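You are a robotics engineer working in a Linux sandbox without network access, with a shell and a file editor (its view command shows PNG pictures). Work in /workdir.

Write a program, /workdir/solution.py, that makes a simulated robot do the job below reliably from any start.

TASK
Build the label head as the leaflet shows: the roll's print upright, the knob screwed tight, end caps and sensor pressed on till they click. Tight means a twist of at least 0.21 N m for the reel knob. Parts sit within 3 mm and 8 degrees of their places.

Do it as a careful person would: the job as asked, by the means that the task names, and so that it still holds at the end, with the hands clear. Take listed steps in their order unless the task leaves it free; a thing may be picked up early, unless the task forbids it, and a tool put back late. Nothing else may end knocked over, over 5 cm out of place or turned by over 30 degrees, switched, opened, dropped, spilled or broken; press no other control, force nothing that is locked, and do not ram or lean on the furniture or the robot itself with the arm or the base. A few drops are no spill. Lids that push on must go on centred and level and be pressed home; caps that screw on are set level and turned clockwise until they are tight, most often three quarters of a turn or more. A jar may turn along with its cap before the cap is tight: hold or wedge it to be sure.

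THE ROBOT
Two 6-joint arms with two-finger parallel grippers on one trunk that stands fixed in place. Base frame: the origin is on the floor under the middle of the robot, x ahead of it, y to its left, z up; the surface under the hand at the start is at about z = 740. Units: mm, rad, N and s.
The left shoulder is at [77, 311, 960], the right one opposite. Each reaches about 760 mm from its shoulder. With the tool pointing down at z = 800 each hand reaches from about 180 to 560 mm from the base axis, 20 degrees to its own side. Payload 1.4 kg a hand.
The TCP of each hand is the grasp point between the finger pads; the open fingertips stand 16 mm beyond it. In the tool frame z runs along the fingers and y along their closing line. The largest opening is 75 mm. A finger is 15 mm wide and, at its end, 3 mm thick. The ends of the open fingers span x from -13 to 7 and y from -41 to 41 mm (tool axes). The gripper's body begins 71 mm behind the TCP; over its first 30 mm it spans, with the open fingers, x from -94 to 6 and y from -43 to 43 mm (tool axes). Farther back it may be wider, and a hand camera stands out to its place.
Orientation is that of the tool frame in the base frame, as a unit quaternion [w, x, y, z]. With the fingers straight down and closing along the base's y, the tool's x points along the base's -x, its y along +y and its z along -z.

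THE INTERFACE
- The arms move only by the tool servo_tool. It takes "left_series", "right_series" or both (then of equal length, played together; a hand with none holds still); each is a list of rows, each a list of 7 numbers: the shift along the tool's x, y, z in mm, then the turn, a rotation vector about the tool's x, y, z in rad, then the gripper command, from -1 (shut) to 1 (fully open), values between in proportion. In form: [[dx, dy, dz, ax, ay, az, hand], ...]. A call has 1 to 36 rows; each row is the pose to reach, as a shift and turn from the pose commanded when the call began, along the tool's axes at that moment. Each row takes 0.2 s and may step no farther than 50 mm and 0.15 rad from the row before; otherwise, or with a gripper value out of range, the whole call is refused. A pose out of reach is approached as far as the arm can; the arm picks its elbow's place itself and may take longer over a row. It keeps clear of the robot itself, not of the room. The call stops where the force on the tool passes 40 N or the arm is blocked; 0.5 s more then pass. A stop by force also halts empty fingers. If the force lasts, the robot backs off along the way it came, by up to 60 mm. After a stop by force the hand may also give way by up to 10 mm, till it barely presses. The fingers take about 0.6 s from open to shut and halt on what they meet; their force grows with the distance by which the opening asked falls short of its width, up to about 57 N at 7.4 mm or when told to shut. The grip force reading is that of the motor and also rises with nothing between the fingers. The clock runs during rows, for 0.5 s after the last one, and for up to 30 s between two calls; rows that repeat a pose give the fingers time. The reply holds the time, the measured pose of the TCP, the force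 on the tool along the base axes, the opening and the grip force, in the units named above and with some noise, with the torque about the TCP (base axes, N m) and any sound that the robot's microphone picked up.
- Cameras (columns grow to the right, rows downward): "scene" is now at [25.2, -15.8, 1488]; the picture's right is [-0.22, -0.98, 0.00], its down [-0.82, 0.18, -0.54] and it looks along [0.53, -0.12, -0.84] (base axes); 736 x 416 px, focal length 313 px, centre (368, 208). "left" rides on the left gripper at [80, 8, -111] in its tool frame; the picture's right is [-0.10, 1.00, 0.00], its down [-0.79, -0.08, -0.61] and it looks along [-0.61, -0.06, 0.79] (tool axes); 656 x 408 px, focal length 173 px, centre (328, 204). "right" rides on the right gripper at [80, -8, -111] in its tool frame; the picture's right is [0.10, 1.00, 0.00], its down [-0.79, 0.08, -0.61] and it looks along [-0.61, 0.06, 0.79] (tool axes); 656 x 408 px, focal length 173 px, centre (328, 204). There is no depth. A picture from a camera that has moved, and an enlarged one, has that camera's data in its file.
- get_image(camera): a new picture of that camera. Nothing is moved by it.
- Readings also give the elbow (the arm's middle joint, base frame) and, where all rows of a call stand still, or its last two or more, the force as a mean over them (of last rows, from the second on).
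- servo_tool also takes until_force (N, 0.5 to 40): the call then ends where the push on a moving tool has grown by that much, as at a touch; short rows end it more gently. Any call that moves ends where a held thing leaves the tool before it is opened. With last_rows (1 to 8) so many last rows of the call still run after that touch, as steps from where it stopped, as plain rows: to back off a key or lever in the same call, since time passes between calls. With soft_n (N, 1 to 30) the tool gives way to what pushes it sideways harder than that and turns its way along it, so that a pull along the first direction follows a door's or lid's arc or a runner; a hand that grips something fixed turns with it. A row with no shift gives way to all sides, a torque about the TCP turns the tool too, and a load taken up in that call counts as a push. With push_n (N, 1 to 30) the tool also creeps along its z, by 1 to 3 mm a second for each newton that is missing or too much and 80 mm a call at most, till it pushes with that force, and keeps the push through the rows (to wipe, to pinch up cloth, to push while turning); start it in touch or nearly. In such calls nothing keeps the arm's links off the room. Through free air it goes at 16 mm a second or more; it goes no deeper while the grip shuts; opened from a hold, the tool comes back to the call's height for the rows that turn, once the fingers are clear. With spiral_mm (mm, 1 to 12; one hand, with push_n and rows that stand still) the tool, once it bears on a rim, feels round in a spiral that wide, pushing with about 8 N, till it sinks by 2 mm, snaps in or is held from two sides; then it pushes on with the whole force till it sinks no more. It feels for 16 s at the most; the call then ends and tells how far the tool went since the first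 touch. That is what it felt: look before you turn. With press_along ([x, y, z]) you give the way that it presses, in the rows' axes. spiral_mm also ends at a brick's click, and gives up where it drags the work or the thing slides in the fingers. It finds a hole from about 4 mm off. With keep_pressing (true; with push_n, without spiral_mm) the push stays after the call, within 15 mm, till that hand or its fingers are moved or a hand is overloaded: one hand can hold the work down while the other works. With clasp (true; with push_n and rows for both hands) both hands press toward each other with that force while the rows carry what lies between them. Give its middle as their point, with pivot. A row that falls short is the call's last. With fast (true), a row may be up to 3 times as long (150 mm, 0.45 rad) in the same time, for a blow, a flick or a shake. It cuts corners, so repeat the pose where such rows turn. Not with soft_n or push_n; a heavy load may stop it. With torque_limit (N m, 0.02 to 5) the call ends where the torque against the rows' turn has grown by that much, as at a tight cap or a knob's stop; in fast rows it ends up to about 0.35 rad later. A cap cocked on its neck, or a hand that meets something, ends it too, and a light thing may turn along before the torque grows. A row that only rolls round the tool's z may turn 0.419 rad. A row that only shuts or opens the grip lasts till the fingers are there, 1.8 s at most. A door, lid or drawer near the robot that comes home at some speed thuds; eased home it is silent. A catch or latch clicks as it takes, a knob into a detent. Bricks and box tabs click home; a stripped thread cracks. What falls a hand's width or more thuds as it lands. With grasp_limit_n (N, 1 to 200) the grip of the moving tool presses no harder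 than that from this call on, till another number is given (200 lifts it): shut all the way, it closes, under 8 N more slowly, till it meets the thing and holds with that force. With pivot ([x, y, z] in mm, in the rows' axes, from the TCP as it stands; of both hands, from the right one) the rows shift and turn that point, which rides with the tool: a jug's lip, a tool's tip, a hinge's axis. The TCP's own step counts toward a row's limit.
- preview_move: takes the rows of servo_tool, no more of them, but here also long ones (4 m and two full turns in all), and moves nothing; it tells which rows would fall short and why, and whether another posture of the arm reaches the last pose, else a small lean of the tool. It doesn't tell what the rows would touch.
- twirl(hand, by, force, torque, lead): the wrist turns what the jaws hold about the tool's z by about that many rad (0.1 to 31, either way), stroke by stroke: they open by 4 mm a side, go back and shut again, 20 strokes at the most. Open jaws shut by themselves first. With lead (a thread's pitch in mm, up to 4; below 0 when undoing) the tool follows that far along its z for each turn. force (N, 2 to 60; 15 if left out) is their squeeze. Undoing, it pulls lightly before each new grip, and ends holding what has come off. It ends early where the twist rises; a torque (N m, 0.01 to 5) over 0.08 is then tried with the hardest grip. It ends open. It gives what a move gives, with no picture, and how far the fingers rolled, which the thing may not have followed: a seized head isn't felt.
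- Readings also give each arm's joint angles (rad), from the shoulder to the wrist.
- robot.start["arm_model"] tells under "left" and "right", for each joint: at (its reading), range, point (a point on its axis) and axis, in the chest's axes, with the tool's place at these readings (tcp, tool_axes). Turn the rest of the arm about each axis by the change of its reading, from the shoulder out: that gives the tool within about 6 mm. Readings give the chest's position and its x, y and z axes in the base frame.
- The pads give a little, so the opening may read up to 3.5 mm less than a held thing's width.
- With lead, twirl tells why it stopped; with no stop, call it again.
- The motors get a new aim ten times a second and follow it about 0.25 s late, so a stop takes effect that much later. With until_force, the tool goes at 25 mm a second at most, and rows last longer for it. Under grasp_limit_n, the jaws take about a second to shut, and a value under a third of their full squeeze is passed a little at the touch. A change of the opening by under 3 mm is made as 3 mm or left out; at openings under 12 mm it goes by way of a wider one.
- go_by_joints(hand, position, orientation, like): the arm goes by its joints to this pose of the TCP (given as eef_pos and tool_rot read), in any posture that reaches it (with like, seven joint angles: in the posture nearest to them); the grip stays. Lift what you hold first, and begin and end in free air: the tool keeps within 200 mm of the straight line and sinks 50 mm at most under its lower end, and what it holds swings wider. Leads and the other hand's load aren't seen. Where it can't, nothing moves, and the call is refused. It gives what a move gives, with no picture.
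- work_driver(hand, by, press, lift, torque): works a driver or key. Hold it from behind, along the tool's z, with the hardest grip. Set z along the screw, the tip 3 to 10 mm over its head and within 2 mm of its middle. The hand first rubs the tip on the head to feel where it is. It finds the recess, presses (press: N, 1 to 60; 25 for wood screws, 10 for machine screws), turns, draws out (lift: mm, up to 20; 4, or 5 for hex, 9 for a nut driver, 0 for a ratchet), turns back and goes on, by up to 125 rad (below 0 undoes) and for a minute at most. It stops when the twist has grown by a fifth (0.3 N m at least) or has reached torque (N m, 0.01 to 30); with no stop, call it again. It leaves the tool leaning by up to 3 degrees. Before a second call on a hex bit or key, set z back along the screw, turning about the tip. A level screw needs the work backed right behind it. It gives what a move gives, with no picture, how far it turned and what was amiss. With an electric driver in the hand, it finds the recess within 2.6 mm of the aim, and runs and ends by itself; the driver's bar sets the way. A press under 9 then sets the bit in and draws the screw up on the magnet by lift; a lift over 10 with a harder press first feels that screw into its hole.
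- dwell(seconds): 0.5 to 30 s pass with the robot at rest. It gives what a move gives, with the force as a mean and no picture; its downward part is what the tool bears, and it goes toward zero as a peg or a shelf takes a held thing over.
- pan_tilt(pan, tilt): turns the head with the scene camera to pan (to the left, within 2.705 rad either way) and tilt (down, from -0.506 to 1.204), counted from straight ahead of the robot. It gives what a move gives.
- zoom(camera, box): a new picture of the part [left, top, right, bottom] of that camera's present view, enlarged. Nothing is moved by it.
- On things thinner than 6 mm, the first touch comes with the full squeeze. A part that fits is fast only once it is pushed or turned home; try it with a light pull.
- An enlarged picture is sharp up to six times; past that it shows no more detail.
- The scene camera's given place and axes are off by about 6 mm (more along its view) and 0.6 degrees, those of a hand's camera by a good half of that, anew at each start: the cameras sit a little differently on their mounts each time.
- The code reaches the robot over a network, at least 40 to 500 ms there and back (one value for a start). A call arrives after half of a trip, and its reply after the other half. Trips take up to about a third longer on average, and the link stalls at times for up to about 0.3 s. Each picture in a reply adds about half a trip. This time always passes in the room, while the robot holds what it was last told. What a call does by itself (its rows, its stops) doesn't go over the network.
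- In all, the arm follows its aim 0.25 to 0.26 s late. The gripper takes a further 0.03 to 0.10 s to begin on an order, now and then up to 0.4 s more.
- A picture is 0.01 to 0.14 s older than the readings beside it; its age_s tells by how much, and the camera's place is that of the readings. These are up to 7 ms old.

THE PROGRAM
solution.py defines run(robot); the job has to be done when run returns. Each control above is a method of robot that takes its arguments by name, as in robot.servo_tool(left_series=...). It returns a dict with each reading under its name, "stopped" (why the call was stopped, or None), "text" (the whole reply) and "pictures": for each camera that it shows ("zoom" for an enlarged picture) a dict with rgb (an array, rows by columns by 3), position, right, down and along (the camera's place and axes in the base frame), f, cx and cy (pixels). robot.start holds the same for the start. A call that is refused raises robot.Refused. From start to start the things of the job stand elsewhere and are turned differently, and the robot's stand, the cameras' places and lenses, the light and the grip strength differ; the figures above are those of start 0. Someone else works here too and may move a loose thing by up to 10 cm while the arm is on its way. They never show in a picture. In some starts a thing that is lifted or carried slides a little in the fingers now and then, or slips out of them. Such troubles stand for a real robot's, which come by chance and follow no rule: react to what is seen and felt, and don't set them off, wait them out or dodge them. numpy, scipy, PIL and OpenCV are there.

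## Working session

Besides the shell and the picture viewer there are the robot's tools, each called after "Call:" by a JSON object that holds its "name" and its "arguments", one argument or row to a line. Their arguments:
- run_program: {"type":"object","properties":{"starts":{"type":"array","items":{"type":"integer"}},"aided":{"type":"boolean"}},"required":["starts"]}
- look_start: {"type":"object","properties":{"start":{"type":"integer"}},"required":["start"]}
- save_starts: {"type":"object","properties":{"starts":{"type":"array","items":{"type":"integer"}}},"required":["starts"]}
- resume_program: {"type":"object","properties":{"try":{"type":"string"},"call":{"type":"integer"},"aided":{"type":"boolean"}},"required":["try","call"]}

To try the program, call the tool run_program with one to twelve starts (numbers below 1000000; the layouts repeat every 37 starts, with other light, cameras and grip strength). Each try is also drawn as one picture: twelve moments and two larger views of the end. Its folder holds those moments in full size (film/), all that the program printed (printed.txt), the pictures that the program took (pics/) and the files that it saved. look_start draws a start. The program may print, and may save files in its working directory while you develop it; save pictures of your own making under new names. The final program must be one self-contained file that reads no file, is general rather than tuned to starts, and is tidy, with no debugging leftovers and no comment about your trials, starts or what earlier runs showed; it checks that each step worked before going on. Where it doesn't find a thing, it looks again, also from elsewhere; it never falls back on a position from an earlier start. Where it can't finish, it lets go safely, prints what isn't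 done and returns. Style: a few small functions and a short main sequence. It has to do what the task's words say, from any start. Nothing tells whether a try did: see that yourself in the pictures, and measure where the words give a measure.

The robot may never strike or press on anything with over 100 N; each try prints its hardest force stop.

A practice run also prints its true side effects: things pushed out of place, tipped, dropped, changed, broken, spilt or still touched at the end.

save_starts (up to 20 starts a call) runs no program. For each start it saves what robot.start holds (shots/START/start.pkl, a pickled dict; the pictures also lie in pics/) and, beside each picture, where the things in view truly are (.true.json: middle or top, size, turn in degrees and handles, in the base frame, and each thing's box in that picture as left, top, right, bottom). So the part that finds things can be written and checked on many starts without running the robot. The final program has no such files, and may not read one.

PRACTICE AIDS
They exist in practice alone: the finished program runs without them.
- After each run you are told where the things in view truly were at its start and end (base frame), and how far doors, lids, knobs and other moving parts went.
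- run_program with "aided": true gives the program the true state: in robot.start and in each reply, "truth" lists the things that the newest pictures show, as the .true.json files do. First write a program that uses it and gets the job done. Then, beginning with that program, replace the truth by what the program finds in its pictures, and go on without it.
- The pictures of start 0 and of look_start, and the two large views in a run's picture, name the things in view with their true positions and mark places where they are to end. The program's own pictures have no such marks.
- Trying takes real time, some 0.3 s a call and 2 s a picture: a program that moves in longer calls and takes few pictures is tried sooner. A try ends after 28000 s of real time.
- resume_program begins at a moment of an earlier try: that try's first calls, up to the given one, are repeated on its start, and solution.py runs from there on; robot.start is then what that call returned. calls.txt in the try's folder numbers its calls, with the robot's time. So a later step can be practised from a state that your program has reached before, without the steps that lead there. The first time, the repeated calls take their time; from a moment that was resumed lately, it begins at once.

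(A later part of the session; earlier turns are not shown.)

```bash
cd /workdir && cat src/35_finding.py src/40_bench.py src/55_calibration.py
```

```text
# ---------------------------------------------------------------- finding things on the table

ON_TABLE = doubt((0.01, 0.01, 8), (5, 5, 0.3))
MAP_STEP, MAP_CORNER, MAP_SIZE = 4.0, np.array([100.0, -800.0]), (200, 400)
MAP = grid(*[MAP_CORNER[k] + MAP_STEP * np.arange(MAP_SIZE[k]) for k in (0, 1)], [TABLE])


def table_colour(view):
    pixels = view.project(grid(np.arange(250, 700, 10), np.arange(-450, 450, 10), [TABLE]))
    column, row = np.round(pixels[view.inside(pixels)]).astype(int).T
    samples = np.log(view.rgb[row, column] + 8.0)
    return np.median(samples[samples[:, 1] - samples[:, 0] > 0.15], axis=0)


def colour_mask(view, table, colour):
    red, green, blue = np.moveaxis(np.log(cv2.GaussianBlur(view.rgb, (0, 0), 0.6) + 8.0) - table, -1, 0)
    return np.uint8(np.logical_and.reduce([(low < value) & (value < high) for value, (low, high)
                                           in zip((red - green, blue - green, green), colour)]))


def from_above(view, mask, height=0.0):
    pixels = view.project(MAP + UP * height).reshape(*MAP_SIZE, 2).astype(np.float32)
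    return cv2.remap(mask, pixels, None, cv2.INTER_NEAREST)


def silhouette(view, points, margin=0):
    mask = np.zeros(view.rgb.shape[:2], np.uint8)
    cv2.fillConvexPoly(mask, cv2.convexHull(np.round(view.project(points)).astype(np.int32)), 1)
    return cv2.dilate(mask, np.ones((2 * margin + 1,) * 2, np.uint8))


def blobs(view, mask, least, most):
    """The middles of the mask's patches that cover between so many square mm, the largest first."""
    _, _, stats, middles = cv2.connectedComponentsWithStats(mask)
    depth = apply(inv(view.camera), view.on_plane(middles, TABLE + 20))[:, 2]
    area = stats[:, cv2.CC_STAT_AREA] * (depth / view.f) ** 2
    return [middles[k] for k in np.argsort(-area) if k and least < area[k] < most]


def rough_plate(view, table):
    """The pose, up to a half turn, of the pale patch that has the plate's outline."""
    pale = from_above(view, colour_mask(view, table, PALE), DECK).astype(np.float32)
    offsets = grid(*[np.arange(-46, 47) * MAP_STEP] * 2, [0])
    best = []
    for yaw in range(0, 180, 4):
        beyond = (abs(apply(spin(-yaw), offsets)[:, :2]) - (139, 74)).max(axis=1).reshape(93, 93)
        within, rim = beyond < 0, (beyond > 3) & (beyond < 20)
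        score = cv2.filter2D(pale, -1, np.float32(within / within.sum() - rim / rim.sum()))
        best.append((score.max(), yaw, score.argmax()))
    _, yaw, cell = max(best)
    return spin(yaw, MAP[cell])


def largest_patch(mask):
    outline = max(cv2.findContours(mask, cv2.RETR_EXTERNAL, cv2.CHAIN_APPROX_NONE)[0], key=cv2.contourArea)
    return cv2.drawContours(0 * mask, [outline], 0, 1, -1)


def table_top(view, table):
    """The table's top in the picture, with all that stands on it."""
    bare = largest_patch(cv2.morphologyEx(colour_mask(view, table, BARE), cv2.MORPH_OPEN, np.ones((7, 7))))
    return cv2.erode(cv2.fillConvexPoly(0 * bare, cv2.convexHull(cv2.findNonZero(bare)), 1), np.ones((5, 5)))


def find_leaflet(view, table, plate):
    """The pose of the leaflet's face."""
    paper = colour_mask(view, table, WHITE) & table_top(view, table) & ~silhouette(view, apply(plate, PLATE.vertices), 1)
    patch = largest_patch(cv2.morphologyEx(paper, cv2.MORPH_CLOSE, np.ones((3, 3))))
    for operation in (cv2.MORPH_CLOSE, cv2.MORPH_OPEN):
        patch = cv2.morphologyEx(patch, operation, np.ones((15, 15)))
    columns = np.flatnonzero(patch.any(axis=0))
    foot = view.on_plane(np.c_[columns, len(patch) - 0.5 - patch[::-1, columns].argmax(axis=0)], TABLE)
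    slope, x, *_ = theilslopes(foot[:, 0], foot[:, 1])
    foot = foot[abs(foot[:, 0] - x - slope * foot[:, 1]) < 15]
    rough = spin(-bearing((1, slope)), (foot[0] + foot[-1]) / 2) @ pose(turn=(0, np.radians(25), 0))
    return fit([view], LEAFLET, rough, doubt((0.3, 1, 3), (8, 12, 1)), rough[:3, 3])[0]


def resting(part, turn):
    """The part turned so, with its middle over the origin and its lowest point at z = 0."""
    at = turn @ pose(-part.shape.middle)
    return shifted(at, -UP * apply(at, part.shape.vertices)[:, 2].min())


def upright(part, step=15):
    return [spin(yaw) for yaw in range(0, max(part.period, 1), step)]


def lying(part, step=15):
    on_side = pose(turn=(0, np.pi / 2, 0)) @ spin(90)
    return [resting(part, spin(yaw) @ on_side) for yaw in range(0, 360, step)] if part.floor == 0 else []


def inverted(part):
    return [resting(part, rest @ DOWN) for rest in upright(part)] if part.has_top else []


def stands(at):
    return at[2, 2] > 0.9


def read_print(view, mask, part, at):
    """The roll's pose, turned over if its yellow band is not the upper one."""
    shares = []
    for z in (5, 35):
        ring = Prism(29.3, z).outline(z, 3)[0]
        ring = ring[~hidden(ring, apply(inv(at), view.camera[:3, 3]), part.shape.solids)]
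        column, row = np.clip(np.round(view.project(apply(at, ring))), 0, view.size - 1).astype(int).T
        shares.append(mask[row, column].sum() / max(len(ring), 1))
    return at if shares[1] >= shares[0] else at @ pose(UP * part.shape.height) @ DOWN


def identify(view, part, mask, place):
    """The pose of the part that best explains a patch of its colour, and how well it does; standing is likelier."""
    trials, results = [], []
    for rest in upright(part) + lying(part) + inverted(part):
        top = apply(rest, part.shape.vertices)[:, 2].max()
        height = top if part.colour is PALE else part.floor or 0.7 * top
        guess = shifted(rest, view.on_plane(view.project(place), TABLE + height)[0] - UP * height)
        change, match = search(view, part.shape, guess, ON_TABLE, apply(guess, part.shape.middle), 3, 60)
        trials.append((match + 0.2 * stands(rest), change_pose(ON_TABLE @ change, apply(guess, part.shape.middle)) @ guess))
    for _, guess in sorted(trials, key=lambda trial: -trial[0])[:6]:
        at, borne = fit([view], part.shape, guess, ON_TABLE / 2)
        corners = apply(at, part.shape.vertices)
        top = silhouette(view, corners[corners[:, 2] > corners[:, 2].max() - 4])
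        results.append((borne * min(1.0, (mask & top).sum() / (0.3 * top.sum() + 1)) - 0.1 * (not stands(at)), at))
    borne, at = max(results, key=lambda result: result[0])
    return borne, read_print(view, mask, part, at) if part.colour is YELLOW else at


# ---------------------------------------------------------------- what is known of the bench

SHELF = np.r_[grid((100, 130, 160), np.arange(-415, 416, 20), (860, 893)),
              grid((70, 115), (-345, -320, -300, -280, -255, 255, 280, 300, 320, 345), (920, 950, 980, 1010))]


class Bench:
    def __init__(self, robot):
        self.robot, self.parts = robot, kit()
        self.head, self.arms = Head(robot), [Arm(robot, "left"), Arm(robot, "right")]
        self.plate = self.leaflet = None  # their poses
        self.free = None  # for each cell of the map, how far the bare table reaches round it

    def obstacles(self, without=None):
        clouds = [SHELF] + [apply(p.at, p.shape.cloud) for p in self.parts if p.at is not None and p is not without]
        if self.plate is not None:
            clouds += [apply(self.plate, np.r_[PLATE.cloud, PLATE_FACE]), apply(self.leaflet, LEAFLET_FACE)]
        return np.concatenate(clouds)

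    def missing(self):
        return [p for p in self.parts if p.at is None]

    def mounted_solids(self, plate):
        return [s for p in self.parts if p.done for s in placed(p.shape.solids, plate @ inv(self.plate) @ p.at)]

    def move_plate(self, seen):
        plate = spin(bearing(seen[:, 0]), (*seen[:2, 3], TABLE))
        for part in self.parts:
            if part.done:
                part.at = plate @ inv(self.plate) @ part.at
        self.plate = plate

    def fit_plate(self, view, guess):
        view.blinds = self.mounted_solids(guess)
        seen, _ = fit([view], PLATE, guess, doubt((0.6, 0.6, 2), 6))
        view.blinds = self.mounted_solids(seen)
        return fit([view], PLATE, seen, doubt(1, 10), rough=False)

    def find_plate(self):
        """Finds the plate and the leaflet, and levels the scene camera by the plate."""
        for pan in (0.0, 0.15, -0.15):
            self.robot.pan_tilt(pan=pan, tilt=1.0)
            whole = self.head.look()
            rough = rough_plate(whole, table_colour(whole))
            for guesses in ([] if self.plate is None else [[self.plate]]) + [[rough, rough @ spin(180)]]:
                view = self.head.look(guesses[0][:3, 3] + 30 * UP, 150)
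                seen, borne = max((self.fit_plate(view, guess) for guess in guesses), key=lambda result: result[1])
                print("  find plate", seen[:3, 3].round(1), round(borne, 2))  #DBG
                if borne > 0.65:
                    self.move_plate(seen)
                    levelling = inv(view.camera) @ self.plate @ inv(seen) @ view.camera
                    self.head.error, whole.camera = self.head.error @ levelling, whole.camera @ levelling
                    self.leaflet = find_leaflet(whole, table_colour(whole), self.plate)
                    return whole
        raise Trouble("the plate is not to be seen")

    def sight_leaflet(self):
        """An enlarged view of the leaflet's foot, before which pale parts are hard to make out."""
        view = self.head.look(self.leaflet[:3, 3], 140)
        self.leaflet, _ = fit([view], LEAFLET, self.leaflet, doubt((0.2, 0.5, 1), (3, 3, 0.5)), self.leaflet[:3, 3], rough=False)
        return view

    def uncovered(self, view):
        """Where the view shows neither the leaflet nor the plate with its parts."""
        covers = [apply(self.leaflet, grid([0], (-220, 220), (0, 310))), apply(self.plate, grid((-141, 141), (-76, 76), (4, DECK)))]
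        covers += [p.corners for p in self.parts if p.done]
        return 1 - np.bitwise_or.reduce([silhouette(view, cover, 1) for cover in covers])

    def take_stock(self, whole):
        """Maps the bare table, and forgets the place of each loose part that has left it."""
        table = table_colour(whole)
        bare = from_above(whole, colour_mask(whole, table, BARE) & table_top(whole, table))
        self.free = cv2.distanceTransform(cv2.medianBlur(bare, 3), cv2.DIST_L2, 3) * MAP_STEP
        in_sight = self.uncovered(whole)
        for part in self.parts:
            if part.at is not None and not part.done:
                patch = silhouette(whole, part.corners) & in_sight
                if (colour_mask(whole, table, part.colour) & patch).sum() < 0.06 * patch.sum() - 1:
                    part.at = None

    def seek(self, eye, whole):
        """Looks for the parts whose place is not known, in a whole view of the head or a hand."""
        table, close_ups = table_colour(whole), {}
        in_sight = self.uncovered(whole) & table_top(whole, table)
        for part in sorted(self.missing(), key=lambda p: -p.shape.radius):
            best, size = 0.5, part.shape.radius * max(part.shape.radius, part.shape.height)
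            known = [silhouette(whole, p.corners) for p in self.parts if p.at is not None]
            for spot in blobs(whole, colour_mask(whole, table, part.colour) & in_sight, 0.5 * part.shape.radius ** 2, 6 * size):
                place, (column, row) = whole.on_plane(spot, TABLE + 20)[0], np.round(spot).astype(int)
                if best > 0.78 or any(k[row, column] for k in known) or min(norm(place - a.base) for a in self.arms) > 850:
                    continue
                key = next((key for key in close_ups if norm(spot - key) < 5), tuple(spot))
                view = close_ups[key] = close_ups.get(key) or eye.look(place, 75)
                borne, at = identify(view, part, colour_mask(view, table, part.colour) & self.uncovered(view), place)
                print("  seek", part.name, place.round(), round(borne, 2), at[:3, 3].round(), round(at[2, 2], 1))  #DBG
                if borne > best:
                    best, part.at = borne, at


# ---------------------------------------------------------------- calibrating an arm against the plate

ERROR_SPREAD = np.r_[np.radians([1.2, 1.2, 1.5, 3, 3, 3.5]), 8, 8, 2, np.radians([0.4] * 3), [3.5] * 3]
# heading from the line between shoulder and plate, lean, and how far short of the plate and to its left the hand stays
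CALIBRATION_POSES = [(0, 12, 120, 0), (-65, 0, 60, -30), (-50, 35, 130, 0), (0, 35, 90, 0), (0, 0, 20, 0),
                     (50, 35, 130, 0), (75, 0, 60, 30)]


def calibrate(bench, arm):
    """Looks at the plate from several sides and fits the errors of the arm's readings to what the camera shows."""
    sightings = []

    def misfit(scaled):
        errors = scaled * ERROR_SPREAD
        offsets = [seen @ inv(arm.true_camera(reading, errors)) @ bench.plate for reading, seen in sightings]
        offsets = [inv(bench.plate) @ T for T in offsets]
        return np.concatenate([scaled] + [np.r_[rotvec(T) / 0.003, T[:3, 3] / 0.8] for T in offsets])

    line_up = bearing(bench.plate[:3, 3] - arm.base)
    for turn, lean, short, left in CALIBRATION_POSES:
        tool = spin(line_up + turn, bench.plate[:3, 3]) @ pose((-short, left, 0)) @ tilted(lean)
        level = 860 if sightings else 890
        options = (T for pull in range(0, 300, 30) for T in raised(arm, shifted(tool, apply(spin(line_up), (-pull, 0, 0))), level))
        goal = next((T for T in options if clearance(T, round(OPEN), bench.obstacles()) > 25), None)
        if goal is None:
            continue
        travel(bench, arm, goal, rest=1)
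        view = arm.look()
        spread = doubt(3.0, 6) if not sightings else doubt(2.0, 5)
        seen, borne = fit([view], PLATE, bench.plate, spread, view.camera[:3, 3])
        seen, borne = fit([view], PLATE, seen, spread, view.camera[:3, 3], rough=False)
        print("  cal", arm.name, goal[:3, 3].round(), round(borne, 2), (seen[:3, 3] - bench.plate[:3, 3]).round(1))  #DBG
        if borne > 0.65:
            sightings.append((arm.reading, bench.plate @ inv(seen) @ view.camera))
            arm.errors = least_squares(misfit, arm.errors / ERROR_SPREAD, loss="soft_l1", f_scale=2).x * ERROR_SPREAD
    print("  errors", np.degrees(arm.errors[:6]).round(1), arm.errors[6:9].round(1), np.degrees(arm.errors[9:12]).round(1), arm.errors[12:].round(1), misfit(arm.errors / ERROR_SPREAD)[15:].std().round(2))  #DBG
    if len(sightings) < 3:
        raise Trouble(f"the {arm.name} hand's camera does not find the plate")
    park(bench, arm)
```

```bash
cd /workdir && cat src/50_planning.py
```

```text
# ---------------------------------------------------------------- choosing grips and paths

TILTS = np.r_[-180:48:6, 48:66:3, 66:180:6]
PAD = np.array([1.0, 0.0, 11.0])  # the point between the pads that is set on a part's axis
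LEAST_SLACK, AMPLE_SLACK = (0.1, 0.1, 0.16, 0.04, 0.1, 0.08), (0.3, 0.3, 0.6, 0.2, 0.4, 0.6)
RISE = 50.0
REGRIP = 14.0  # what one more carry costs, on the scale of a grip's awkwardness


def tilted(degrees):
    return pose(turn=(0, -np.radians(degrees), 0)) @ DOWN @ pose(-PAD)


def over_table(tools, gap=30):
    """Whether the hand stays over the table; all but its blades keep some distance."""
    return np.all([(tools[..., 2, :3] @ piece.T).min(axis=-1) + tools[..., 2, 3] > TABLE + (-1 if k < 2 else 2.5)
                   for k, piece in enumerate(hand_pieces(gap))], axis=0)


def clearance(tool, gap, cloud, load=()):
    local = apply(inv(tool), cloud[norm(cloud - apply(tool, (0, 0, -90)), axis=1) < 190])
    return min(-depth_in(planes, local).max() for planes in [*hand_solids(gap), *load]) if len(local) else 100.0


@lru_cache(None)
def grips(part):
    """The tool's poses in the part's frame; those of one column are alike by the part's symmetry."""
    top, period, columns = part.shape.height, part.period or 15, []
    for tilt in TILTS:
        lowest = max(part.hold, part.floor + 1.4 - apply(tilted(tilt), hand_pieces(0)[0])[:, 2].min())
        for height in np.arange(lowest, top - 2, 7) if abs(tilt) <= 66 else [top / 2]:
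            columns += [spin(turn, UP * height) @ tilted(tilt) for turn in range(0, period, 90 if period == 180 else 15)]
        if period == 180:
            columns.append(pose(part.shape.middle, (np.pi / 2, 0, 0)) @ tilted(tilt))
    return np.array([spin(turn) @ np.array(columns) for turn in range(0, 360, period)])


def opening_for(part, grip):
    return round(min(OPEN, part.width(grip) + 16))


def posture_costs(arm, part, at, rise):
    """How awkward each grip is for the arm, with the part at a pose from which it is lifted; infinite if impossible."""
    tools, costs = at @ grips(part), np.full(grips(part).shape[:2], np.inf)
    level = (abs(tools[..., 2, 1]) < 0.12) & (tools[..., 2, 2] < -0.4) & over_table(tools)
    tools, heights = tools[level], grips(part)[level][:, 2] @ np.r_[PAD, 1]
    slack = np.minimum(arm.slack(tools), arm.slack(shifted(tools, UP * rise)))
    awkward = (np.arccos(np.clip(-tools[:, 2, 2], -1, 1)) / 0.28) ** 2 + ((heights - part.hold) / 8) ** 2
    awkward += ((np.maximum(0, AMPLE_SLACK - slack) / 0.25) ** 2).sum(axis=1)
    costs[level] = np.where((slack > LEAST_SLACK).all(axis=1), awkward, np.inf)
    return costs


def best_grips(part, at, costs, cloud, rise):
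    """For each column of grips the least cost, with that for tight quarters added, and the row that has it."""
    best, rows = np.full(costs.shape[1], np.inf), np.zeros(costs.shape[1], int)
    cloud = cloud[norm(cloud[:, :2] - at[:2, 3], axis=1) < 240]
    for cost, row, column in sorted(zip(costs[costs < np.inf], *np.nonzero(costs < np.inf))):
        if cost < best[column] - 0.5:
            tool, gap = at @ grips(part)[row, column], opening_for(part, grips(part)[row, column])
            room = min(clearance(shifted(tool, UP * lift), gap, cloud) for lift in (0, rise))
            cost += (max(0, 18 - room) / 5) ** 2
            if room > 3 and cost < best[column]:
                best[column], rows[column] = cost, row
    return best, rows


def table_grips(arm, part, at, cloud):
    return best_grips(part, at, posture_costs(arm, part, at, RISE), cloud, RISE)


def approach_height(part):
    """How far over its seat a part has to be to pass over its pin."""
    return (93 if part.seat[:2] == SPINDLE else part.entry) - part.seat[2] + 8


def seat_grips(arm, part, seat, cloud):
    costs = posture_costs(arm, part, seat, approach_height(part))
    costs[grips(part)[..., 2, 0] > 0.6] = np.inf
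    costs += 20 * (abs(grips(part)[..., 2, 0] + 0.23) > 0.45)  # from above or edge-on, the camera judges poorly
    if part.pitch:
        costs += 60 / np.maximum(np.isfinite(costs).sum(axis=0) - 2, 1e-3)
    best, rows = best_grips(part, seat, costs, cloud[norm(cloud[:, :2] - seat[:2, 3], axis=1) > 40], approach_height(part))
    return 2 * best, rows


def free_places(bench, part):
    """Bare places on the table near the middle and near where each arm works best."""
    room = bench.free.ravel()
    cloud = bench.obstacles(part)[::5]
    places = []
    for best in ((300, 0), (400, 0), (430, 230), (430, -230), (400, 400), (400, -400)):
        score = norm(MAP[:, :2] - best, axis=1) - 3 * np.minimum(room, 90)
        for cell in np.argsort(np.where(room > part.shape.radius + 25, score, np.inf))[:4000:20]:
            if room[cell] > part.shape.radius + 25 and norm(cloud - MAP[cell], axis=1).min() > part.shape.radius + 35:
                places.append(MAP[cell])
                break
    return places


def plan(bench, part):
    """The next carry toward the part's seat, if there is a way: the arm, the grip, the goal, and whether that is the seat."""
    cloud, places = bench.obstacles(part), [part.at, bench.plate @ pose(part.seat)]
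    options = [[grips_at(arm, part, at, cloud) for arm in bench.arms] for grips_at, at in zip((table_grips, seat_grips), places)]
    if np.array(options)[:, :, 0].sum(axis=0).min() > REGRIP:
        rests = upright(part, 30) + ([] if stands(part.at) else lying(part, 30))
        places += [shifted(rest, place) for place in free_places(bench, part) for rest in rests]
        options += [[table_grips(arm, part, at, cloud) for arm in bench.arms] for at in places[2:]]
    costs, rows = np.moveaxis(np.array(options), 2, 0)
    carry = np.array([(costs + start).min(axis=(1, 2)) for start in costs]) + REGRIP
    to_seat = np.where(np.arange(len(places)) == 1, 0, np.inf)
    for _ in range(4):
        to_seat = np.minimum(to_seat, (carry + to_seat).min(axis=1))
    then = 1 + np.argmin((carry[0] + to_seat)[1:])
    if carry[0, then] + to_seat[then] == np.inf:
        return None
    side, column = np.unravel_index(np.argmin(costs[0] + costs[then]), costs[0].shape)
    take, put = grips(part)[rows[[0, then], side, column].astype(int), column]
    print("  plan", part.name, bench.arms[side].name, "tilt", round(np.degrees(np.arcsin(-(part.at @ take)[2, 0]))), round(np.degrees(np.arcsin(-(places[then] @ put)[2, 0]))), "h", round(apply(take, PAD)[2]), "cost", round(carry[0, then] - REGRIP, 1), round(to_seat[then], 1), "from", part.at[:3, 3].round(), "to", places[then][:3, 3].round())  #DBG
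    return bench.arms[side], take, places[then] @ put @ inv(take), then == 1


def fingertips_on(arm, part, pull, cloud):
    """The least awkward pose in which the shut fingertips stand on the part's top and can draw it along, if any."""
    blades = np.concatenate(hand_pieces(0)[:2])
    ways = np.r_[grid(range(-30, 31, 10), range(0, 41, 4), [0]), grid(range(-30, 31, 10), range(0, 61, 4), (-90, 90))]
    for aside, tilt, roll in sorted(ways, key=lambda way: abs(way) @ (1, 2, 0.3)):  # in other ways the pads don't touch
        tool = spin(bearing(part.middle - arm.base) + aside) @ tilted(tilt) @ spin(roll)
        corners = apply(tool, blades)
        tip = corners[corners[:, 2] < corners[:, 2].min() + 1].mean(axis=0)
        tool = shifted(tool, np.r_[part.middle[:2], part.corners[:, 2].max()] - tip)
        stops = np.array([shifted(tool, by) for by in (0 * UP, RISE * UP, pull / 2, pull)])
        if (arm.slack(stops) > LEAST_SLACK).all() and over_table(stops, 0).all() and all(clearance(T, 0, cloud) > 7 for T in stops):
            return tool


def plan_drag(bench, part):
    """How to draw a part that no grip reaches to a better place: the arm, the tool's pose, and the pull."""
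    cloud = bench.obstacles(part)

    def remoteness(pull):
        at = shifted(part.at, pull)
        return min(min(table_grips(arm, part, at, cloud)[0].min(), norm(at[:3, 3] - arm.base)) for arm in bench.arms)

    pulls = [apply(spin(way), (50, 0, 0)) for way in range(0, 360, 20)]
    pulls = [p for p in pulls if min(norm(cloud - part.middle - p / k, axis=1).min() for k in (1, 2)) > part.shape.radius + 8]
    for pull in sorted(pulls, key=remoteness):
        for arm in sorted(bench.arms, key=lambda arm: norm(arm.base - part.middle)):
            tool = fingertips_on(arm, part, pull, cloud)
            if tool is not None:
                print("  plan drag", part.name, arm.name, pull.round(), tool[:3, :3].round(2).tolist(), round(remoteness(pull)))  #DBG
                return arm, tool, pull
    raise Trouble(f"the {part.name} is out of reach")


def refuge(bench, arm):
    """A pose on the table in which the arm can set down what it holds."""
    part, cloud, options = arm.load, bench.obstacles(), []
    rests = [spin(yaw) for yaw in range(0, 360, 15)] + [rest @ spin(half) for rest in lying(part) for half in (0, 180)]
    for at in [shifted(rest, place) for place in free_places(bench, part) for rest in rests]:
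        tool, gap = at @ arm.grip, round(arm.span + 14)
        slack = min(arm.slack(tool).min(), arm.slack(shifted(tool, UP * RISE)).min())
        if slack > 0.05 and over_table(shifted(tool, UP * 3), gap) and clearance(tool, gap, cloud) > 8:
            options.append((min(slack, 0.4) - tool[2, 2] + stands(at), at))
    if not options:
        raise Trouble(f"there is no place to set the {part.name} down")
    return max(options, key=lambda option: option[0])[1]


def lowest_point(arm, tool):
    points = np.concatenate(hand_pieces(round(arm.gap)))
    if arm.load:
        points = np.r_[points, apply(inv(arm.grip), arm.load.shape.vertices)]
    return apply(tool, points)[:, 2].min()


def raised(arm, tool, level):
    """Poses like the tool's with all of the hand over a level; where need be leaning out or nearer the shoulder."""
    out = (tool[:3, 3] - arm.base) * (1, 1, 0)
    out /= norm(out)
    for shift, lean in sorted(grid((0, -25, -50, -90, 30, 70), (0, 6, 12, 20, 30)), key=lambda a: abs(a[0]) + 2.5 * a[1]):
        T = change_pose(np.r_[np.cross(out, UP) * np.radians(lean), out * shift], tool[:3, 3]) @ tool
        T = shifted(T, UP * max(level - lowest_point(arm, T), 0))
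        if (arm.slack(T) > (0, 0, 0.1, 0.02, 0, 0)).all():
            yield T


def sweep(arm, stops):
    """Tool poses, a row apart, that pass the stops by way of the joints and start and end gently."""
    joints = arm.joints(np.array(stops))
    dense = np.concatenate([np.linspace(a, b, 24, endpoint=False) for a, b in zip(joints, joints[1:])] + [joints[-1:]])
    tools = [forward(arm.base + arm.errors[6:9], q) for q in dense]
    time = np.cumsum([0] + [max(norm(b[:3, 3] - a[:3, 3]) / 36, norm(rotvec(inv(a) @ b)) / 0.11, 1e-6)
                            for a, b in zip(tools, tools[1:])])
    pace = np.minimum(1, 0.4 * np.minimum(*[np.arange(1, int(time[-1]) + 4)[::way] for way in (1, -1)]))
    moments = np.cumsum(pace) / pace.sum() * time[-1]
    rows = np.array([np.interp(moments, time, column) for column in dense.T]).T
    return [forward(arm.base + arm.errors[6:9], q) for q in rows]


def travel(bench, arm, goal, rest=0):
    """Brings the hand to a pose by the lowest path that clears all that is known."""
    cloud, gap = bench.obstacles(arm.load), round(arm.gap if arm.load else max(arm.gap, arm.opening))
    load = placed(arm.load.shape.solids, inv(arm.grip)) if arm.load else ()
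    ends = [arm.tool, goal]
    room = [min(20, clearance(T, gap, cloud, load)) - 2 for T in ends]

    def tightness(T):
        need = min(18, *[r + 0.25 * norm(T[:3, 3] - end[:3, 3]) for r, end in zip(room, ends)])
        return need - clearance(T, gap, cloud, load)

    options = []
    for level in (800, 825, 855, 885, 930):
        vias = [next((T for T in raised(arm, end, level) if tightness(T) < 0), end) for end in ends]
        path = sweep(arm, [ends[0], *vias, goal])
        options.append((max(tightness(T) for T in path), level, path))
        if options[-1][0] < 0:
            break
    worst, level, path = min(options, key=lambda option: option[:2])
    if worst > 10:
        raise Trouble("no clear path")
    arm.aim = arm.command
    reply = arm.follow(path, rest)
    print("    travel", (arm.tool - goal)[:3, 3].round(1), round(norm((goal[:3, 3] - arm.base)[:2])), round(norm((ends[0][:3, 3] - arm.base)[:2])), level, round(worst, 1))  #DBG
    if reply["stopped"] or norm(arm.tool[:3, 3] - goal[:3, 3]) > 40:
        print(reply["stopped"], reply["text"][-400:])  #DBG
        raise Trouble(f"the {arm.name} hand did not get there")


def park(bench, arm):
    goal = spin(75 * arm.side, (120, 520 * arm.side, 950)) @ DOWN
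    if norm(arm.tool[:3, 3] - goal[:3, 3]) > 40:
        travel(bench, arm, goal)
```

```bash
cd /workdir && cat src/60_handling.py src/65_screwing.py src/70_main.py
```

```text
# ---------------------------------------------------------------- taking and setting down

def settle(arm, goal, within, step=10.0):
    """Goes to a pose, and makes up for what the soft joints fall short."""
    for _ in range(3):
        arm.move(goal, step, rest=1)
        print("    settle", (arm.tool - goal)[:3, 3].round(2), np.degrees(rotvec(inv(goal) @ arm.tool)).round(2), arm.force)  #DBG
        if norm((arm.tool - goal)[:3, 3] * (1, 1, 0.6)) < within:
            return


def sight_loose(arm, part):
    """Fits the pose of a loose part to the hand's picture of it."""
    view = arm.look(part.middle, part.shape.radius + 30)
    at, borne = fit([view], part.shape, part.at, doubt((0.3, 0.3, 5), (5, 5, 1.5)))
    at, borne = fit([view], part.shape, at, doubt((0.3, 0.3, 3), (2, 2, 1.5)), rough=False)
    print("  loose", part.name, (at[:3, 3] - part.at[:3, 3]).round(1), round(borne, 2))  #DBG
    snap("loose", view, [(part.shape, at)])  #DBG
    if borne < 0.55:
        part.at = None
        raise Trouble("it is no longer where it was")
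    part.at = at


def close_up(arm):
    shape = arm.load.shape
    return arm.look(apply(arm.held, shape.middle - 5 * UP), max(shape.radius, shape.height / 2) + 16)


def sight_held(arm, view):
    """Fits the pose of the held part in the hand to a picture; it may have slid."""
    shape, pads = arm.load.shape, apply(arm.tool, PAD)
    steady, slid = doubt((0.5, 1.5, 0.5), (2, 1.5, 2), arm.tool), doubt((0.5, 8, 0.5), (4, 1, 5), arm.tool)
    at, borne = fit([view], shape, arm.held, steady, pads, rough=False)
    other, better = fit([view], shape, fit([view], shape, arm.held, slid, pads)[0], steady, pads, rough=False)
    if better > borne + 0.08:
        at, borne = other, better
    change = inv(arm.tool) @ at @ arm.grip  #DBG
    print("  held", arm.load.name, apply(change, PAD).round(2) - PAD, np.degrees(rotvec(change)).round(2), round(borne, 2), round(better, 2))  #DBG
    snap("held", view, [(shape, at)])  #DBG
    arm.grip = inv(at) @ arm.tool
    if borne < 0.4:
        raise Trouble("it does not sit in the fingers as it should")


def pick(bench, arm, part, grip):
    width, arm.opening = part.width(grip), opening_for(part, grip)
    travel(bench, arm, shifted(part.at @ grip, UP * RISE), rest=1)
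    sight_loose(arm, part)
    arm.move(shifted(part.at @ grip, UP * 20), 15)
    settle(arm, part.at @ grip, 1.5, 8)
    sight_loose(arm, part)
    arm.set_opening(0, grasp_limit_n=part.squeeze)
    print("  grip", round(width, 1), arm.gap)  #DBG
    grip, part.at = inv(part.at) @ arm.tool, None
    if abs(arm.gap - width + 1) > 3.5:
        raise Trouble("the fingers missed it")
    arm.load, arm.span = part, arm.gap
    arm.grip = grip @ pose((0, apply(inv(grip), part.shape.middle)[1], 0))
    sight_held(arm, close_up(arm))
    arm.move(shifted(arm.tool, UP * RISE), 15)


def let_go(arm, rise):
    """Eases off, opens the fingers and lifts the hand."""
    arm.move(arm.tool, touching=True)
    arm.set_opening(arm.span + 14)
    arm.load.at, arm.load = arm.held, None
    arm.move(shifted(arm.tool, UP * rise), 12)


def put_down(bench, arm, target):
    travel(bench, arm, shifted(target @ arm.grip, UP * RISE), rest=1)
    sight_held(arm, close_up(arm))
    settle(arm, shifted(target @ arm.grip, UP * 8), 2, 12)
    arm.move(shifted(target @ arm.grip, -UP * 5), 3, touching=True)
    print("  down", arm.tool[:3, 3] - (target @ arm.grip)[:3, 3], arm.force)  #DBG
    part = arm.load
    let_go(arm, RISE)
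    part.at = shifted(target, (part.at - target)[:3, 3] * (1, 1, 0))


def drag(bench, arm, part, tool, pull):
    """Draws a part over the table with the fingertips on its top."""
    planned, arm.opening = part.middle, 0
    travel(bench, arm, shifted(tool, UP * RISE), rest=1)
    for height in (25, 6):
        settle(arm, shifted(tool, (part.middle - planned) * (1, 1, 0) + UP * height), 1.5)
        sight_loose(arm, part)
    tool = shifted(tool, (part.middle - planned) * (1, 1, 0))
    path = [shifted(tool, UP * height) for height in (4, 2, 0, -1, -2)] + [shifted(tool, pull * k / 16 - 2 * UP) for k in range(17)]
    arm.follow([arm.pressing(T, min(k / 2, 2.5), T[:3, 3]) for k, T in enumerate(path)], touching=True)
    print("  dragged", (arm.tool - path[-1])[:3, 3], arm.force)  #DBG
    part.at = shifted(part.at, pull)
    arm.move(shifted(path[-1], UP * RISE), 12)


# ---------------------------------------------------------------- putting parts on the plate

def sight_plate(bench, arm, views, part, at):
    """The plate's pose as this hand sees it, past a part at a pose."""
    views = [copy(view) for view in views]
    for view in views:
        view.blinds = view.blinds + placed(part.shape.solids, at) + bench.mounted_solids(bench.plate)
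    seen, borne = fit(views[:1], PLATE, bench.plate, doubt(0.5, 2.5), arm.tool[:3, 3])
    seen, borne = fit(views, PLATE, seen, doubt(0.5, 2.5), arm.tool[:3, 3], rough=False)
    print("  plate", (seen[:3, 3] - bench.plate[:3, 3]).round(2), np.degrees(rotvec(seen @ inv(bench.plate))).round(2), round(borne, 2))  #DBG
    snap("wide", views[0], [(PLATE, seen)])  #DBG
    if borne < 0.6:
        raise Trouble("the plate is no longer where it was")
    bench.move_plate(seen)
    return seen


def sight_both(bench, arm):
    views = [arm.look(), close_up(arm)]
    sight_held(arm, views[1])
    return sight_plate(bench, arm, views, arm.load, arm.held)


def bear_down(arm, seat, heights, forces, radii=0.0):
    """Aims the held part at heights over its seat, pressing and circling; gives where its foot came to."""
    path = []
    for k, (height, force, radius) in enumerate(zip(*np.broadcast_arrays(heights, forces, radii))):
        foot = seat @ spin(0.6 * radius * np.sin(0.6 * k), (radius * np.cos(0.9 * k), radius * np.sin(0.9 * k), height))
        path.append(arm.pressing(foot @ arm.grip, force, foot[:3, 3]))
    arm.follow(path, touching=True)
    off = inv(seat) @ arm.held  #DBG
    print("  bear", round(height, 1), round(force, 1), off[:3, 3].round(2), np.degrees(rotvec(off)).round(2), arm.force, arm.clicked)  #DBG
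    return (inv(seat) @ arm.held)[:3, 3]


def engage(bench, arm, on_plate):
    """Starts the held part on what takes it; gives its seat as this hand sees it."""
    over, rows = arm.load.over, np.arange(30)
    hover = pose(UP * (over + 4))
    seat = sight_both(bench, arm) @ on_plate
    for reach in (1.5, 2, 2.5, 2, 3, 2.5, 3.5, 4):
        settle(arm, seat @ hover @ arm.grip, 1.5, 8)
        seat = sight_both(bench, arm) @ on_plate
        print("  off", (inv(seat @ hover) @ arm.held)[:3, 3], np.degrees(rotvec(inv(seat) @ arm.held)))  #DBG
        settle(arm, seat @ hover @ arm.grip, 1.0)
        foot = bear_down(arm, seat, over + np.maximum(3 - rows, -3), np.interp(rows, (6, 29), (0, 3)),
                            np.interp(rows, (3, 22, 29), (0, reach, 0)))
        if foot[2] < over - 2.7 and norm(foot[:2]) < 3.5:
            return seat
        arm.move(seat @ hover @ arm.grip, 5)
    raise Trouble("it does not go on")


def slide_home(arm, seat):
    foot = (inv(seat) @ arm.held)[:3, 3]
    for force in (3, 5, 8):
        if foot[2] > 3:
            foot = bear_down(arm, seat, np.linspace(foot[2], -1, int(foot[2] / 4) + 3), 0)
        foot = bear_down(arm, seat, max(foot[2] - 3, -1), np.linspace(1, force, 7), 1)
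        if foot[2] < 4:
            return
    raise Trouble("it jams on its way down")


def click_home(arm, seat):
    """Presses harder and harder till the part is heard to snap in."""
    foot = (inv(seat) @ arm.held)[:3, 3]
    for force in range(6, 36, 3):
        foot = bear_down(arm, seat, foot[2], [force - 2, force - 1, force])
        if arm.clicked or norm(foot[:2]) > 6:
            break
    bear_down(arm, seat, foot[2], np.r_[force + 2, force + 2, np.linspace(force, 0, 7)])
    if not arm.clicked:
        raise Trouble("it does not click")


def check_seated(bench, arm, part, on_plate):
    """Looks whether the part that was let go sits at its place."""
    views = [arm.look(), arm.look(part.middle, part.shape.radius + 30)]
    seat = sight_plate(bench, arm, views, part, bench.plate @ on_plate) @ on_plate
    views[1].blinds += [s for p in bench.parts if p.done and p.seat[:2] != part.seat[:2] for s in placed(p.shape.solids, p.at)]
    at, borne = fit(views[1:], part.shape, seat, doubt((0.5, 0.5, 2), (0.7, 0.7, 2)))
    print("  seated", part.name, (inv(seat) @ at)[:3, 3], np.degrees(rotvec(inv(seat) @ at)), round(borne, 2))  #DBG
    snap("seated", views[1], [(part.shape, at)])  #DBG
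    if borne < 0.4 or norm((at - seat)[:3, 3]) > 3:
        part.at = at if borne > 0.4 else None
        raise Trouble("it does not sit at its place")
    part.done, part.at = True, bench.plate @ on_plate


def insert(bench, arm, target):
    part, on_plate = arm.load, inv(bench.plate) @ target
    travel(bench, arm, shifted(target @ arm.grip, UP * approach_height(part)), rest=1)
    arm.clicked = False
    seat = engage(bench, arm, on_plate)
    if part.pitch:
        screw(bench, arm, seat)
    else:
        slide_home(arm, seat)
    if part.clicks:
        click_home(arm, seat)
    let_go(arm, min(approach_height(part) + 10, RISE))
    check_seated(bench, arm, part, on_plate)


# ---------------------------------------------------------------- screwing the knob on

TIGHT = 0.34  # N m; well over the 0.21 asked for, as the twist is felt only roughly


class Wrench:
    """A hand that swings about the knob's axis. Turns count anticlockwise from where it first held the knob."""

    def __init__(self, bench, arm, seat):
        held = inv(seat) @ arm.held
        self.arm, self.seat, self.height, self.turn = arm, seat, held[2, 3], 0.0
        self.grip = spin(bearing(held[:, 0])) @ arm.grip
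        cloud = bench.obstacles(arm.load)
        self.cloud = cloud[norm(cloud[:, :2] - seat[:2, 3], axis=1) > 40]
        self.first, self.last = (self.farthest(way) for way in (5, -5))

    def knob(self, turn):
        return self.seat @ spin(turn, UP * self.height)

    def farthest(self, step):
        for turn in range(step, 48 * step, step):
            tool = self.knob(turn) @ self.grip
            if (self.arm.slack(tool) < (0.1, 0.1, 0.15, 0.05, 0.1, 0.2)).any() or clearance(tool, 45, self.cloud) < 8:
                break
        return turn - step

    def swing(self, to, **options):
        """Swings to a turn, following the thread if the fingers are shut; gives whether it was stopped."""
        shut = self.arm.opening == 0
        knobs = [self.knob(turn) for turn in np.linspace(self.turn, to, int(abs(to - self.turn) / (7 if shut else 8)) + 2)]
        path = [self.arm.pressing(T @ self.grip, 1.0 * shut, T[:3, 3]) for T in knobs[1:]]
        stopped = self.arm.follow(path, touching=shut, **options)["stopped"]
        if stopped:
            middle = (self.turn + to) / 2
            to = middle + bearing((inv(self.knob(middle)) @ self.arm.tool @ inv(self.grip))[:, 0])
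        self.height = max(0.0, self.height + shut * self.arm.load.pitch * (to - self.turn) / 360)
        self.turn = to
        return stopped

    def twist(self):
        arm = self.arm
        return (arm.torque + np.cross(arm.tool[:3, 3] - self.seat[:3, 3], arm.force) / 1000)[2]

    def tighten(self, idle):
        """Turns on in small steps for as long as the knob resists; gives whether it came tight."""
        felt = []
        while self.turn > self.last - 3:
            self.swing(self.turn - 1.5)
            felt.append(self.twist() - idle)
            print("  tighten", round(self.turn, 1), round(bearing((inv(self.knob(self.turn)) @ self.arm.tool @ inv(self.grip))[:, 0]), 1), round(felt[-1], 2))  #DBG
            if len(felt) > 3 and np.mean(felt[-3:]) > TIGHT:
                return True
            if len(felt) > 6 and np.mean(felt[-4:]) < 0.05:
                break
        return False


def screw(bench, arm, seat):
    """Turns the knob down, stroke by stroke, till it is tight."""
    wrench, idle, turned = Wrench(bench, arm, seat), [0.04], 0
    print("  range", wrench.first, wrench.last)  #DBG
    while turned < 10 * 360:
        stopped = wrench.swing(wrench.last, torque_limit=0.15)
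        print("  stroke", round(wrench.turn), round(wrench.height, 1), (inv(seat) @ arm.tool @ inv(wrench.grip))[:3, 3], round(wrench.twist(), 2), arm.force, arm.gap)  #DBG
        if not stopped:
            idle.append(wrench.twist())
        if (stopped or idle[-1] > np.median(idle) + 0.2) and wrench.tighten(np.median(idle)):
            return
        turned += max(wrench.first - wrench.turn, 15)
        arm.move(arm.tool, touching=True)
        arm.set_opening(arm.span + 14)
        wrench.swing(wrench.first)
        arm.set_opening(0)
    raise Trouble("it does not come tight")


# ---------------------------------------------------------------- the job

def look_over(bench):
    """Finds the plate and the loose parts with the head's camera."""
    for arm in bench.arms:
        park(bench, arm)
    whole = bench.find_plate()
    bench.take_stock(whole)
    bench.seek(bench.head, whole)
    if bench.missing():
        bench.seek(bench.head, bench.sight_leaflet())


def look_around(bench):
    """Looks with the hands' cameras for the parts that the head's does not find."""
    for arm in bench.arms:
        for turn in (-35, 15):
            if bench.missing():
                travel(bench, arm, spin(turn * arm.side, arm.base) @ pose((430, 0, 0)) @ tilted(5), rest=1)
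                bench.seek(arm, arm.look())
        park(bench, arm)


def back_off(bench, arm):
    """After a mishap: lifts the hand clear, and sets down what it still holds."""
    if arm.load is None:
        arm.set_opening(arm.gap + 14)
    arm.move(next(raised(arm, arm.tool, TABLE + 105), arm.tool), 10)
    if arm.load:
        put_down(bench, arm, refuge(bench, arm))


def advance(bench, part):
    """Takes the part one step further: to its seat, else to a better place on the table."""
    carry = plan(bench, part)
    arm, *step = carry or plan_drag(bench, part)
    park(bench, bench.arms[arm is bench.arms[0]])
    try:
        if carry:
            grip, goal, is_seat = step
            pick(bench, arm, part, grip)
            (insert if is_seat else put_down)(bench, arm, goal)
        else:
            drag(bench, arm, part, *step)
    except (Trouble, bench.robot.Refused) as trouble:
        print(f"The {part.name}: {trouble}; trying again.")
        back_off(bench, arm)


def mount(bench, part):
    for _ in range(12):
        if part.at is None:
            look_around(bench)
        if part.at is not None:
            advance(bench, part)
        if part.done:
            return
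        part.at = None
        look_over(bench)
    raise Trouble(f"the {part.name} could not be fitted")


def run(robot):
    bench = Bench(robot)
    try:
        look_over(bench)
        for arm in bench.arms:
            calibrate(bench, arm)
        look_around(bench)
        for part in bench.parts:
            mount(bench, part)
    except Trouble as trouble:
        print(f"Stopped: {trouble}. Not fitted: {', '.join(p.name for p in bench.parts if not p.done)}.")
    for arm in bench.arms:
        park(bench, arm)
```

```bash
cd /workdir && cat dev/mk.sh dev/ed.py dev/snaps.py dev/pr.sh dev/plansim.py; ls; ls dev; cat dev/res.py; cat dev/core.py
```

```text
#!/bin/bash
cd /workdir && cat src/*.py "$@" dev/snap.py dev/logwrap.py > solution.py && python -m py_compile solution.py
def sub(f,a,b,n=1):
    f='/workdir/src/'+f; s=open(f).read(); assert a in s,(f,a); open(f,'w').write(s.replace(a,b,n))
def swap(f,start,end,new):
    """Replaces from `start` up to (not including) `end`; end None = to the end of the file."""
    f='/workdir/src/'+f; s=open(f).read(); i=s.index(start); j=len(s) if end is None else s.index(end,i+1)
    open(f,'w').write(s[:i]+new+s[j:])
import sys,glob,cv2
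sys.path.insert(0,'/workdir/dev')
from lg import *
d=glob.glob(f'/workdir/runs/{int(sys.argv[1]):03d}_start{sys.argv[2]}')[0]
ims=[cv2.imread(glob.glob(f'{d}/snap_{int(k):03d}_*')[0])[...,::-1] for k in sys.argv[3:]]
sheet(ims,3 if len(ims)>4 else 2,'a',0.75 if len(ims)>4 else 1)
#!/bin/bash
# pr.sh RUN START PATTERN
grep -E "$3" /workdir/runs/$(printf %03d $1)_start$2/printed.txt | cut -c1-${4:-150}
exec(open('/workdir/dev/sv.py').read())
import io,contextlib,time
START=pickle.load(open('/workdir/shots/0/start.pkl','rb'))
def make(s,seed=None):
    st=pickle.load(open(f'/workdir/dev/state{s}.pkl','rb')); b=Bench(Fake(START,[])); b.plate,b.leaflet=st['plate'],st['leaflet']
    for p,at in zip(b.parts,st['at']): p.at=at
    if seed is not None:
        rng=np.random.default_rng(seed)
        for p in b.parts:
            for _ in range(50):
                at=change_pose(np.r_[0,0,rng.uniform(-3.2,3.2),rng.uniform(-75,75,2),0],p.middle)@p.at; m=apply(at,p.shape.middle)
                if m[0]>220 and min(norm(m-(77,311*k,960)) for k in (1,-1))<750 and norm((b.obstacles(p)[len(SHELF):]-m)[:,:2],axis=1).min()>p.shape.radius+22 and apply(inv(b.leaflet),m)[0]<0: p.at=at; break
    return b
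def refresh(b):
    bare=np.ones(len(MAP),np.uint8); bare[(MAP[:,0]<215)|(abs(MAP[:,1])>560)|(MAP[:,0]>b.leaflet[0,3]-30)]=0
    loc=apply(inv(b.plate),MAP); bare[(abs(loc[:,0])<140)&(abs(loc[:,1])<75)]=0
    for p in b.parts: bare[norm((MAP-p.middle)[:,:2],axis=1)<p.shape.radius+5]=0
    b.free=cv2.distanceTransform(bare.reshape(MAP_SIZE),cv2.DIST_L2,3)*MAP_STEP
def simulate(b):
    out=[]
    for p in b.parts:
        o=''
        for k in range(6):
            refresh(b); buf=io.StringIO()
            with contextlib.redirect_stdout(buf): step=plan(b,p)
            if not step:
                arm=min(b.arms,key=lambda arm:norm(arm.base-p.middle)); d=norm((p.middle-arm.base)[:2])
                try:
                    with contextlib.redirect_stdout(buf): arm,tool,pull=plan_drag(b,p)
                except Trouble: o+=f'FAIL:{p.name.split()[-1]}@{d:.0f}'; break
                p.at=shifted(p.at,pull); o+=f'DRAG:{p.name.split()[-1]}@{d:.0f}{arm.name[0]}{np.degrees(np.arccos(-tool[2,2])):.0f}/{tool[2,1]:.1f}/{bearing(pull):.0f} '; continue
            arm,grip,target,is_seat=step
            w=buf.getvalue().split(); o+=f"{arm.name[0]}{w[w.index('tilt')+1]}({float(w[w.index('cost')+1]):.0f})"
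            p.at=target
            if is_seat: break
        p.done=True; p.at=b.plate@pose(p.seat); out.append(o)
    return ' '.join(out)
if __name__=='__main__':
    for a in sys.argv[1:]:
        s,*seed=map(int,a.split(':')); t0=time.time(); r=simulate(make(s,*seed)); print(a,f'{time.time()-t0:.0f}s',r,flush=True)
__pycache__
dev
pics
runs
shots
solution.py
src
src_022
src_v1
start0
base.py
cal_kin.py
cal_kin2.py
cal_parts.py
cal_plate.py
cal_plate2.py
colstat.py
core.py
diag.py
ed.py
err0.py
h_22_10.pkl
h_22_11.pkl
h_22_12.pkl
h_22_14.pkl
h_22_15.pkl
h_22_17.pkl
harvest.py
hv.py
jt.py
jt2.py
jt3.py
kin.pkl
kin.py
lg.py
logwrap.py
main_a.py
main_joint.py
main_park.py
main_survey.py
main_touch.py
mk.sh
plansim.py
pr.sh
probe1.py
probe2.py
probe3.py
replay.py
res.py
resume.txt
snap.py
snaps.py
state0.pkl
state1.pkl
state10.pkl
state11.pkl
state12.pkl
state13.pkl
state14.pkl
state15.pkl
state16.pkl
state17.pkl
state18.pkl
state19.pkl
state2.pkl
state3.pkl
state4.pkl
state5.pkl
state6.pkl
state7.pkl
state8.pkl
state9.pkl
sv.py
t1.py
t2.py
t3.py
t4.py
t5.py
t6.py
t7.py
track.py
x_drag.py
x_str.py
"""res.py RUN: how each start of a run ended, from the printed text and the logs."""
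import sys,glob,re
for d in sorted(glob.glob(f'/workdir/runs/{int(sys.argv[1]):03d}_start*'),key=lambda d:int(d.split('start')[1])):
    t=open(d+'/printed.txt').read().splitlines()
    print('==',d.split('/')[-1],'seated',sum(l.startswith('  seated') for l in t),'plans',sum(l.startswith('  plan') for l in t),'tries',sum(l.startswith('  off') for l in t),
          'travel',max([max(abs(float(x)) for x in l.split('[')[1].split(']')[0].split()) for l in t if l.startswith('    travel')]+[0]),
          'worst',max([float(l.split()[-1]) for l in t if l.startswith('    travel')]+[-99]))
    for l in t:
        if re.match(r'The |Stopped|Traceback|\w*Error|  dragged|    HEARD (?!snap)',l) or (l.startswith('    STOPPED') and 'torque grew' not in l): print('   ',l[:150])
        if l.startswith('  held'):
            v=[[float(x) for x in p.split(']')[0].split()] for p in l.split('[')[1:]]
            if max(map(abs,v[0]))>2.2 or max(map(abs,v[1]))>3.5: print('   ',l[:150])
import glob,sys
sys.path.insert(0,'/workdir/dev')
from lg import *
for _f in sorted(glob.glob('/workdir/src/*.py')): exec(compile(open(_f).read(),_f,'exec'))
def overlay(view,items,scale=1):
    im=cv2.resize(view.rgb,None,fx=scale,fy=scale,interpolation=cv2.INTER_CUBIC)
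    for it in items:
        shape,T=it[:2]; col=it[2] if len(it)>2 else (255,0,255)
        pts,_=view.visible_edges(shape,T,500)
        for p in view.project(apply(T,pts)): cv2.circle(im,tuple(np.round(((p+.5)*scale-.5)*8).astype(int)),5,col,-1,cv2.LINE_AA,3)
    return im
def toolpose(o,h):
    q=o[h+'_tool_rot']; return pose(o[h+'_eef_pos'],Rotation.from_quat([*q[1:],q[0]]).as_rotvec())
def truepose(t): return spin(t['yaw'],[t['centre'][0],t['centre'][1],740])
```

```bash
cd /workdir && dev/pr.sh 22 14 "." 170 | grep -n "gap sensor" | head -60
```

```text
8:  seek gap sensor [ 405. -332.  760.] 0.85 [ 400. -316.  749.] -0.0
605:  plan gap sensor right tilt -39 51 h 22 cost 16.2 15.3 from [ 400. -316.  749.] to [340.  96. 740.]
607:  loose gap sensor [-1.7  2.4  1. ] 0.95
612:  loose gap sensor [-0.4 -0.3  0.5] 0.98
615:  held gap sensor [0.15 0.42 0.26] [ 0.05 -2.16  0.01] 0.94 0.88
618:  held gap sensor [ 1.5  -0.57 -2.42] [-0.18 -2.35  0.18] 0.86 0.91
625:  seek gap sensor [346. 102. 760.] 0.88 [344. 101. 740.] 1.0
626:  plan gap sensor right tilt 6 6 h 22 cost 1.3 0.0 from [344. 101. 740.] to [ 485. -142.  756.]
628:  loose gap sensor [1.4 1.4 0.4] 0.8
631:  loose gap sensor [ 0.5 -1.2  0.5] 0.78
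634:  held gap sensor [-0.08  0.17  0.92] [-0.22  1.23 -0.22] 0.76 0.75
637:  held gap sensor [ 0.17 -0.02 -0.28] [-0.09 -0.14 -0.04] 0.71 0.66
642:  held gap sensor [ 0.96 -0.26 -1.88] [ 0.2  -0.72 -0.26] 0.74 0.73
650:  held gap sensor [ 0.69 -0.04 -1.11] [ 0.03 -0.24  0.08] 0.71 0.73
658:  held gap sensor [ 0.2  -0.06 -0.37] [ 0.1  -0.11 -0.02] 0.7 0.72
666:  held gap sensor [ 0.06 -0.03 -0.2 ] [ 0.09 -0.15 -0.07] 0.7 0.74
674:  held gap sensor [-0.17 -0.02  0.37] [ 0.11  0.08 -0.12] 0.73 0.75
683:  held gap sensor [-0.03  0.06  0.07] [-0.19  0.04  0.06] 0.69 0.71
691:  held gap sensor [ 0.43 -0.02 -0.84] [-0.05 -0.26  0.19] 0.73 0.7
701:  held gap sensor [-0.23  0.12  0.51] [-0.28  0.17  0.27] 0.72 0.7
709:The gap sensor: it does not go on; trying again.
711:  held gap sensor [-1.21  0.08  2.21] [ 0.21  0.44 -0.58] 0.78 0.8
717:  seek gap sensor [ 428. -258.  760.] 0.94 [ 425. -256.  740.] 1.0
718:  plan gap sensor right tilt 6 6 h 22 cost 1.3 0.0 from [ 425. -256.  740.] to [ 485. -142.  756.]
720:  loose gap sensor [-1.1  0.2  1. ] 0.83
723:  loose gap sensor [-0.4 -0.4 -0.4] 0.83
726:  held gap sensor [-0.26 -0.04  0.37] [-0.53  0.29 -1.14] 0.69 0.7
729:  held gap sensor [-0.26  0.09  0.54] [-0.2   0.13  0.31] 0.72 0.71
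735:  held gap sensor [ 0.1  -0.04 -0.12] [ 0.  -0.   0.2] 0.71 0.71
751:  seated gap sensor [-0.43 -0.03  1.02] [-0.08  0.36  0.6 ] 0.78
```

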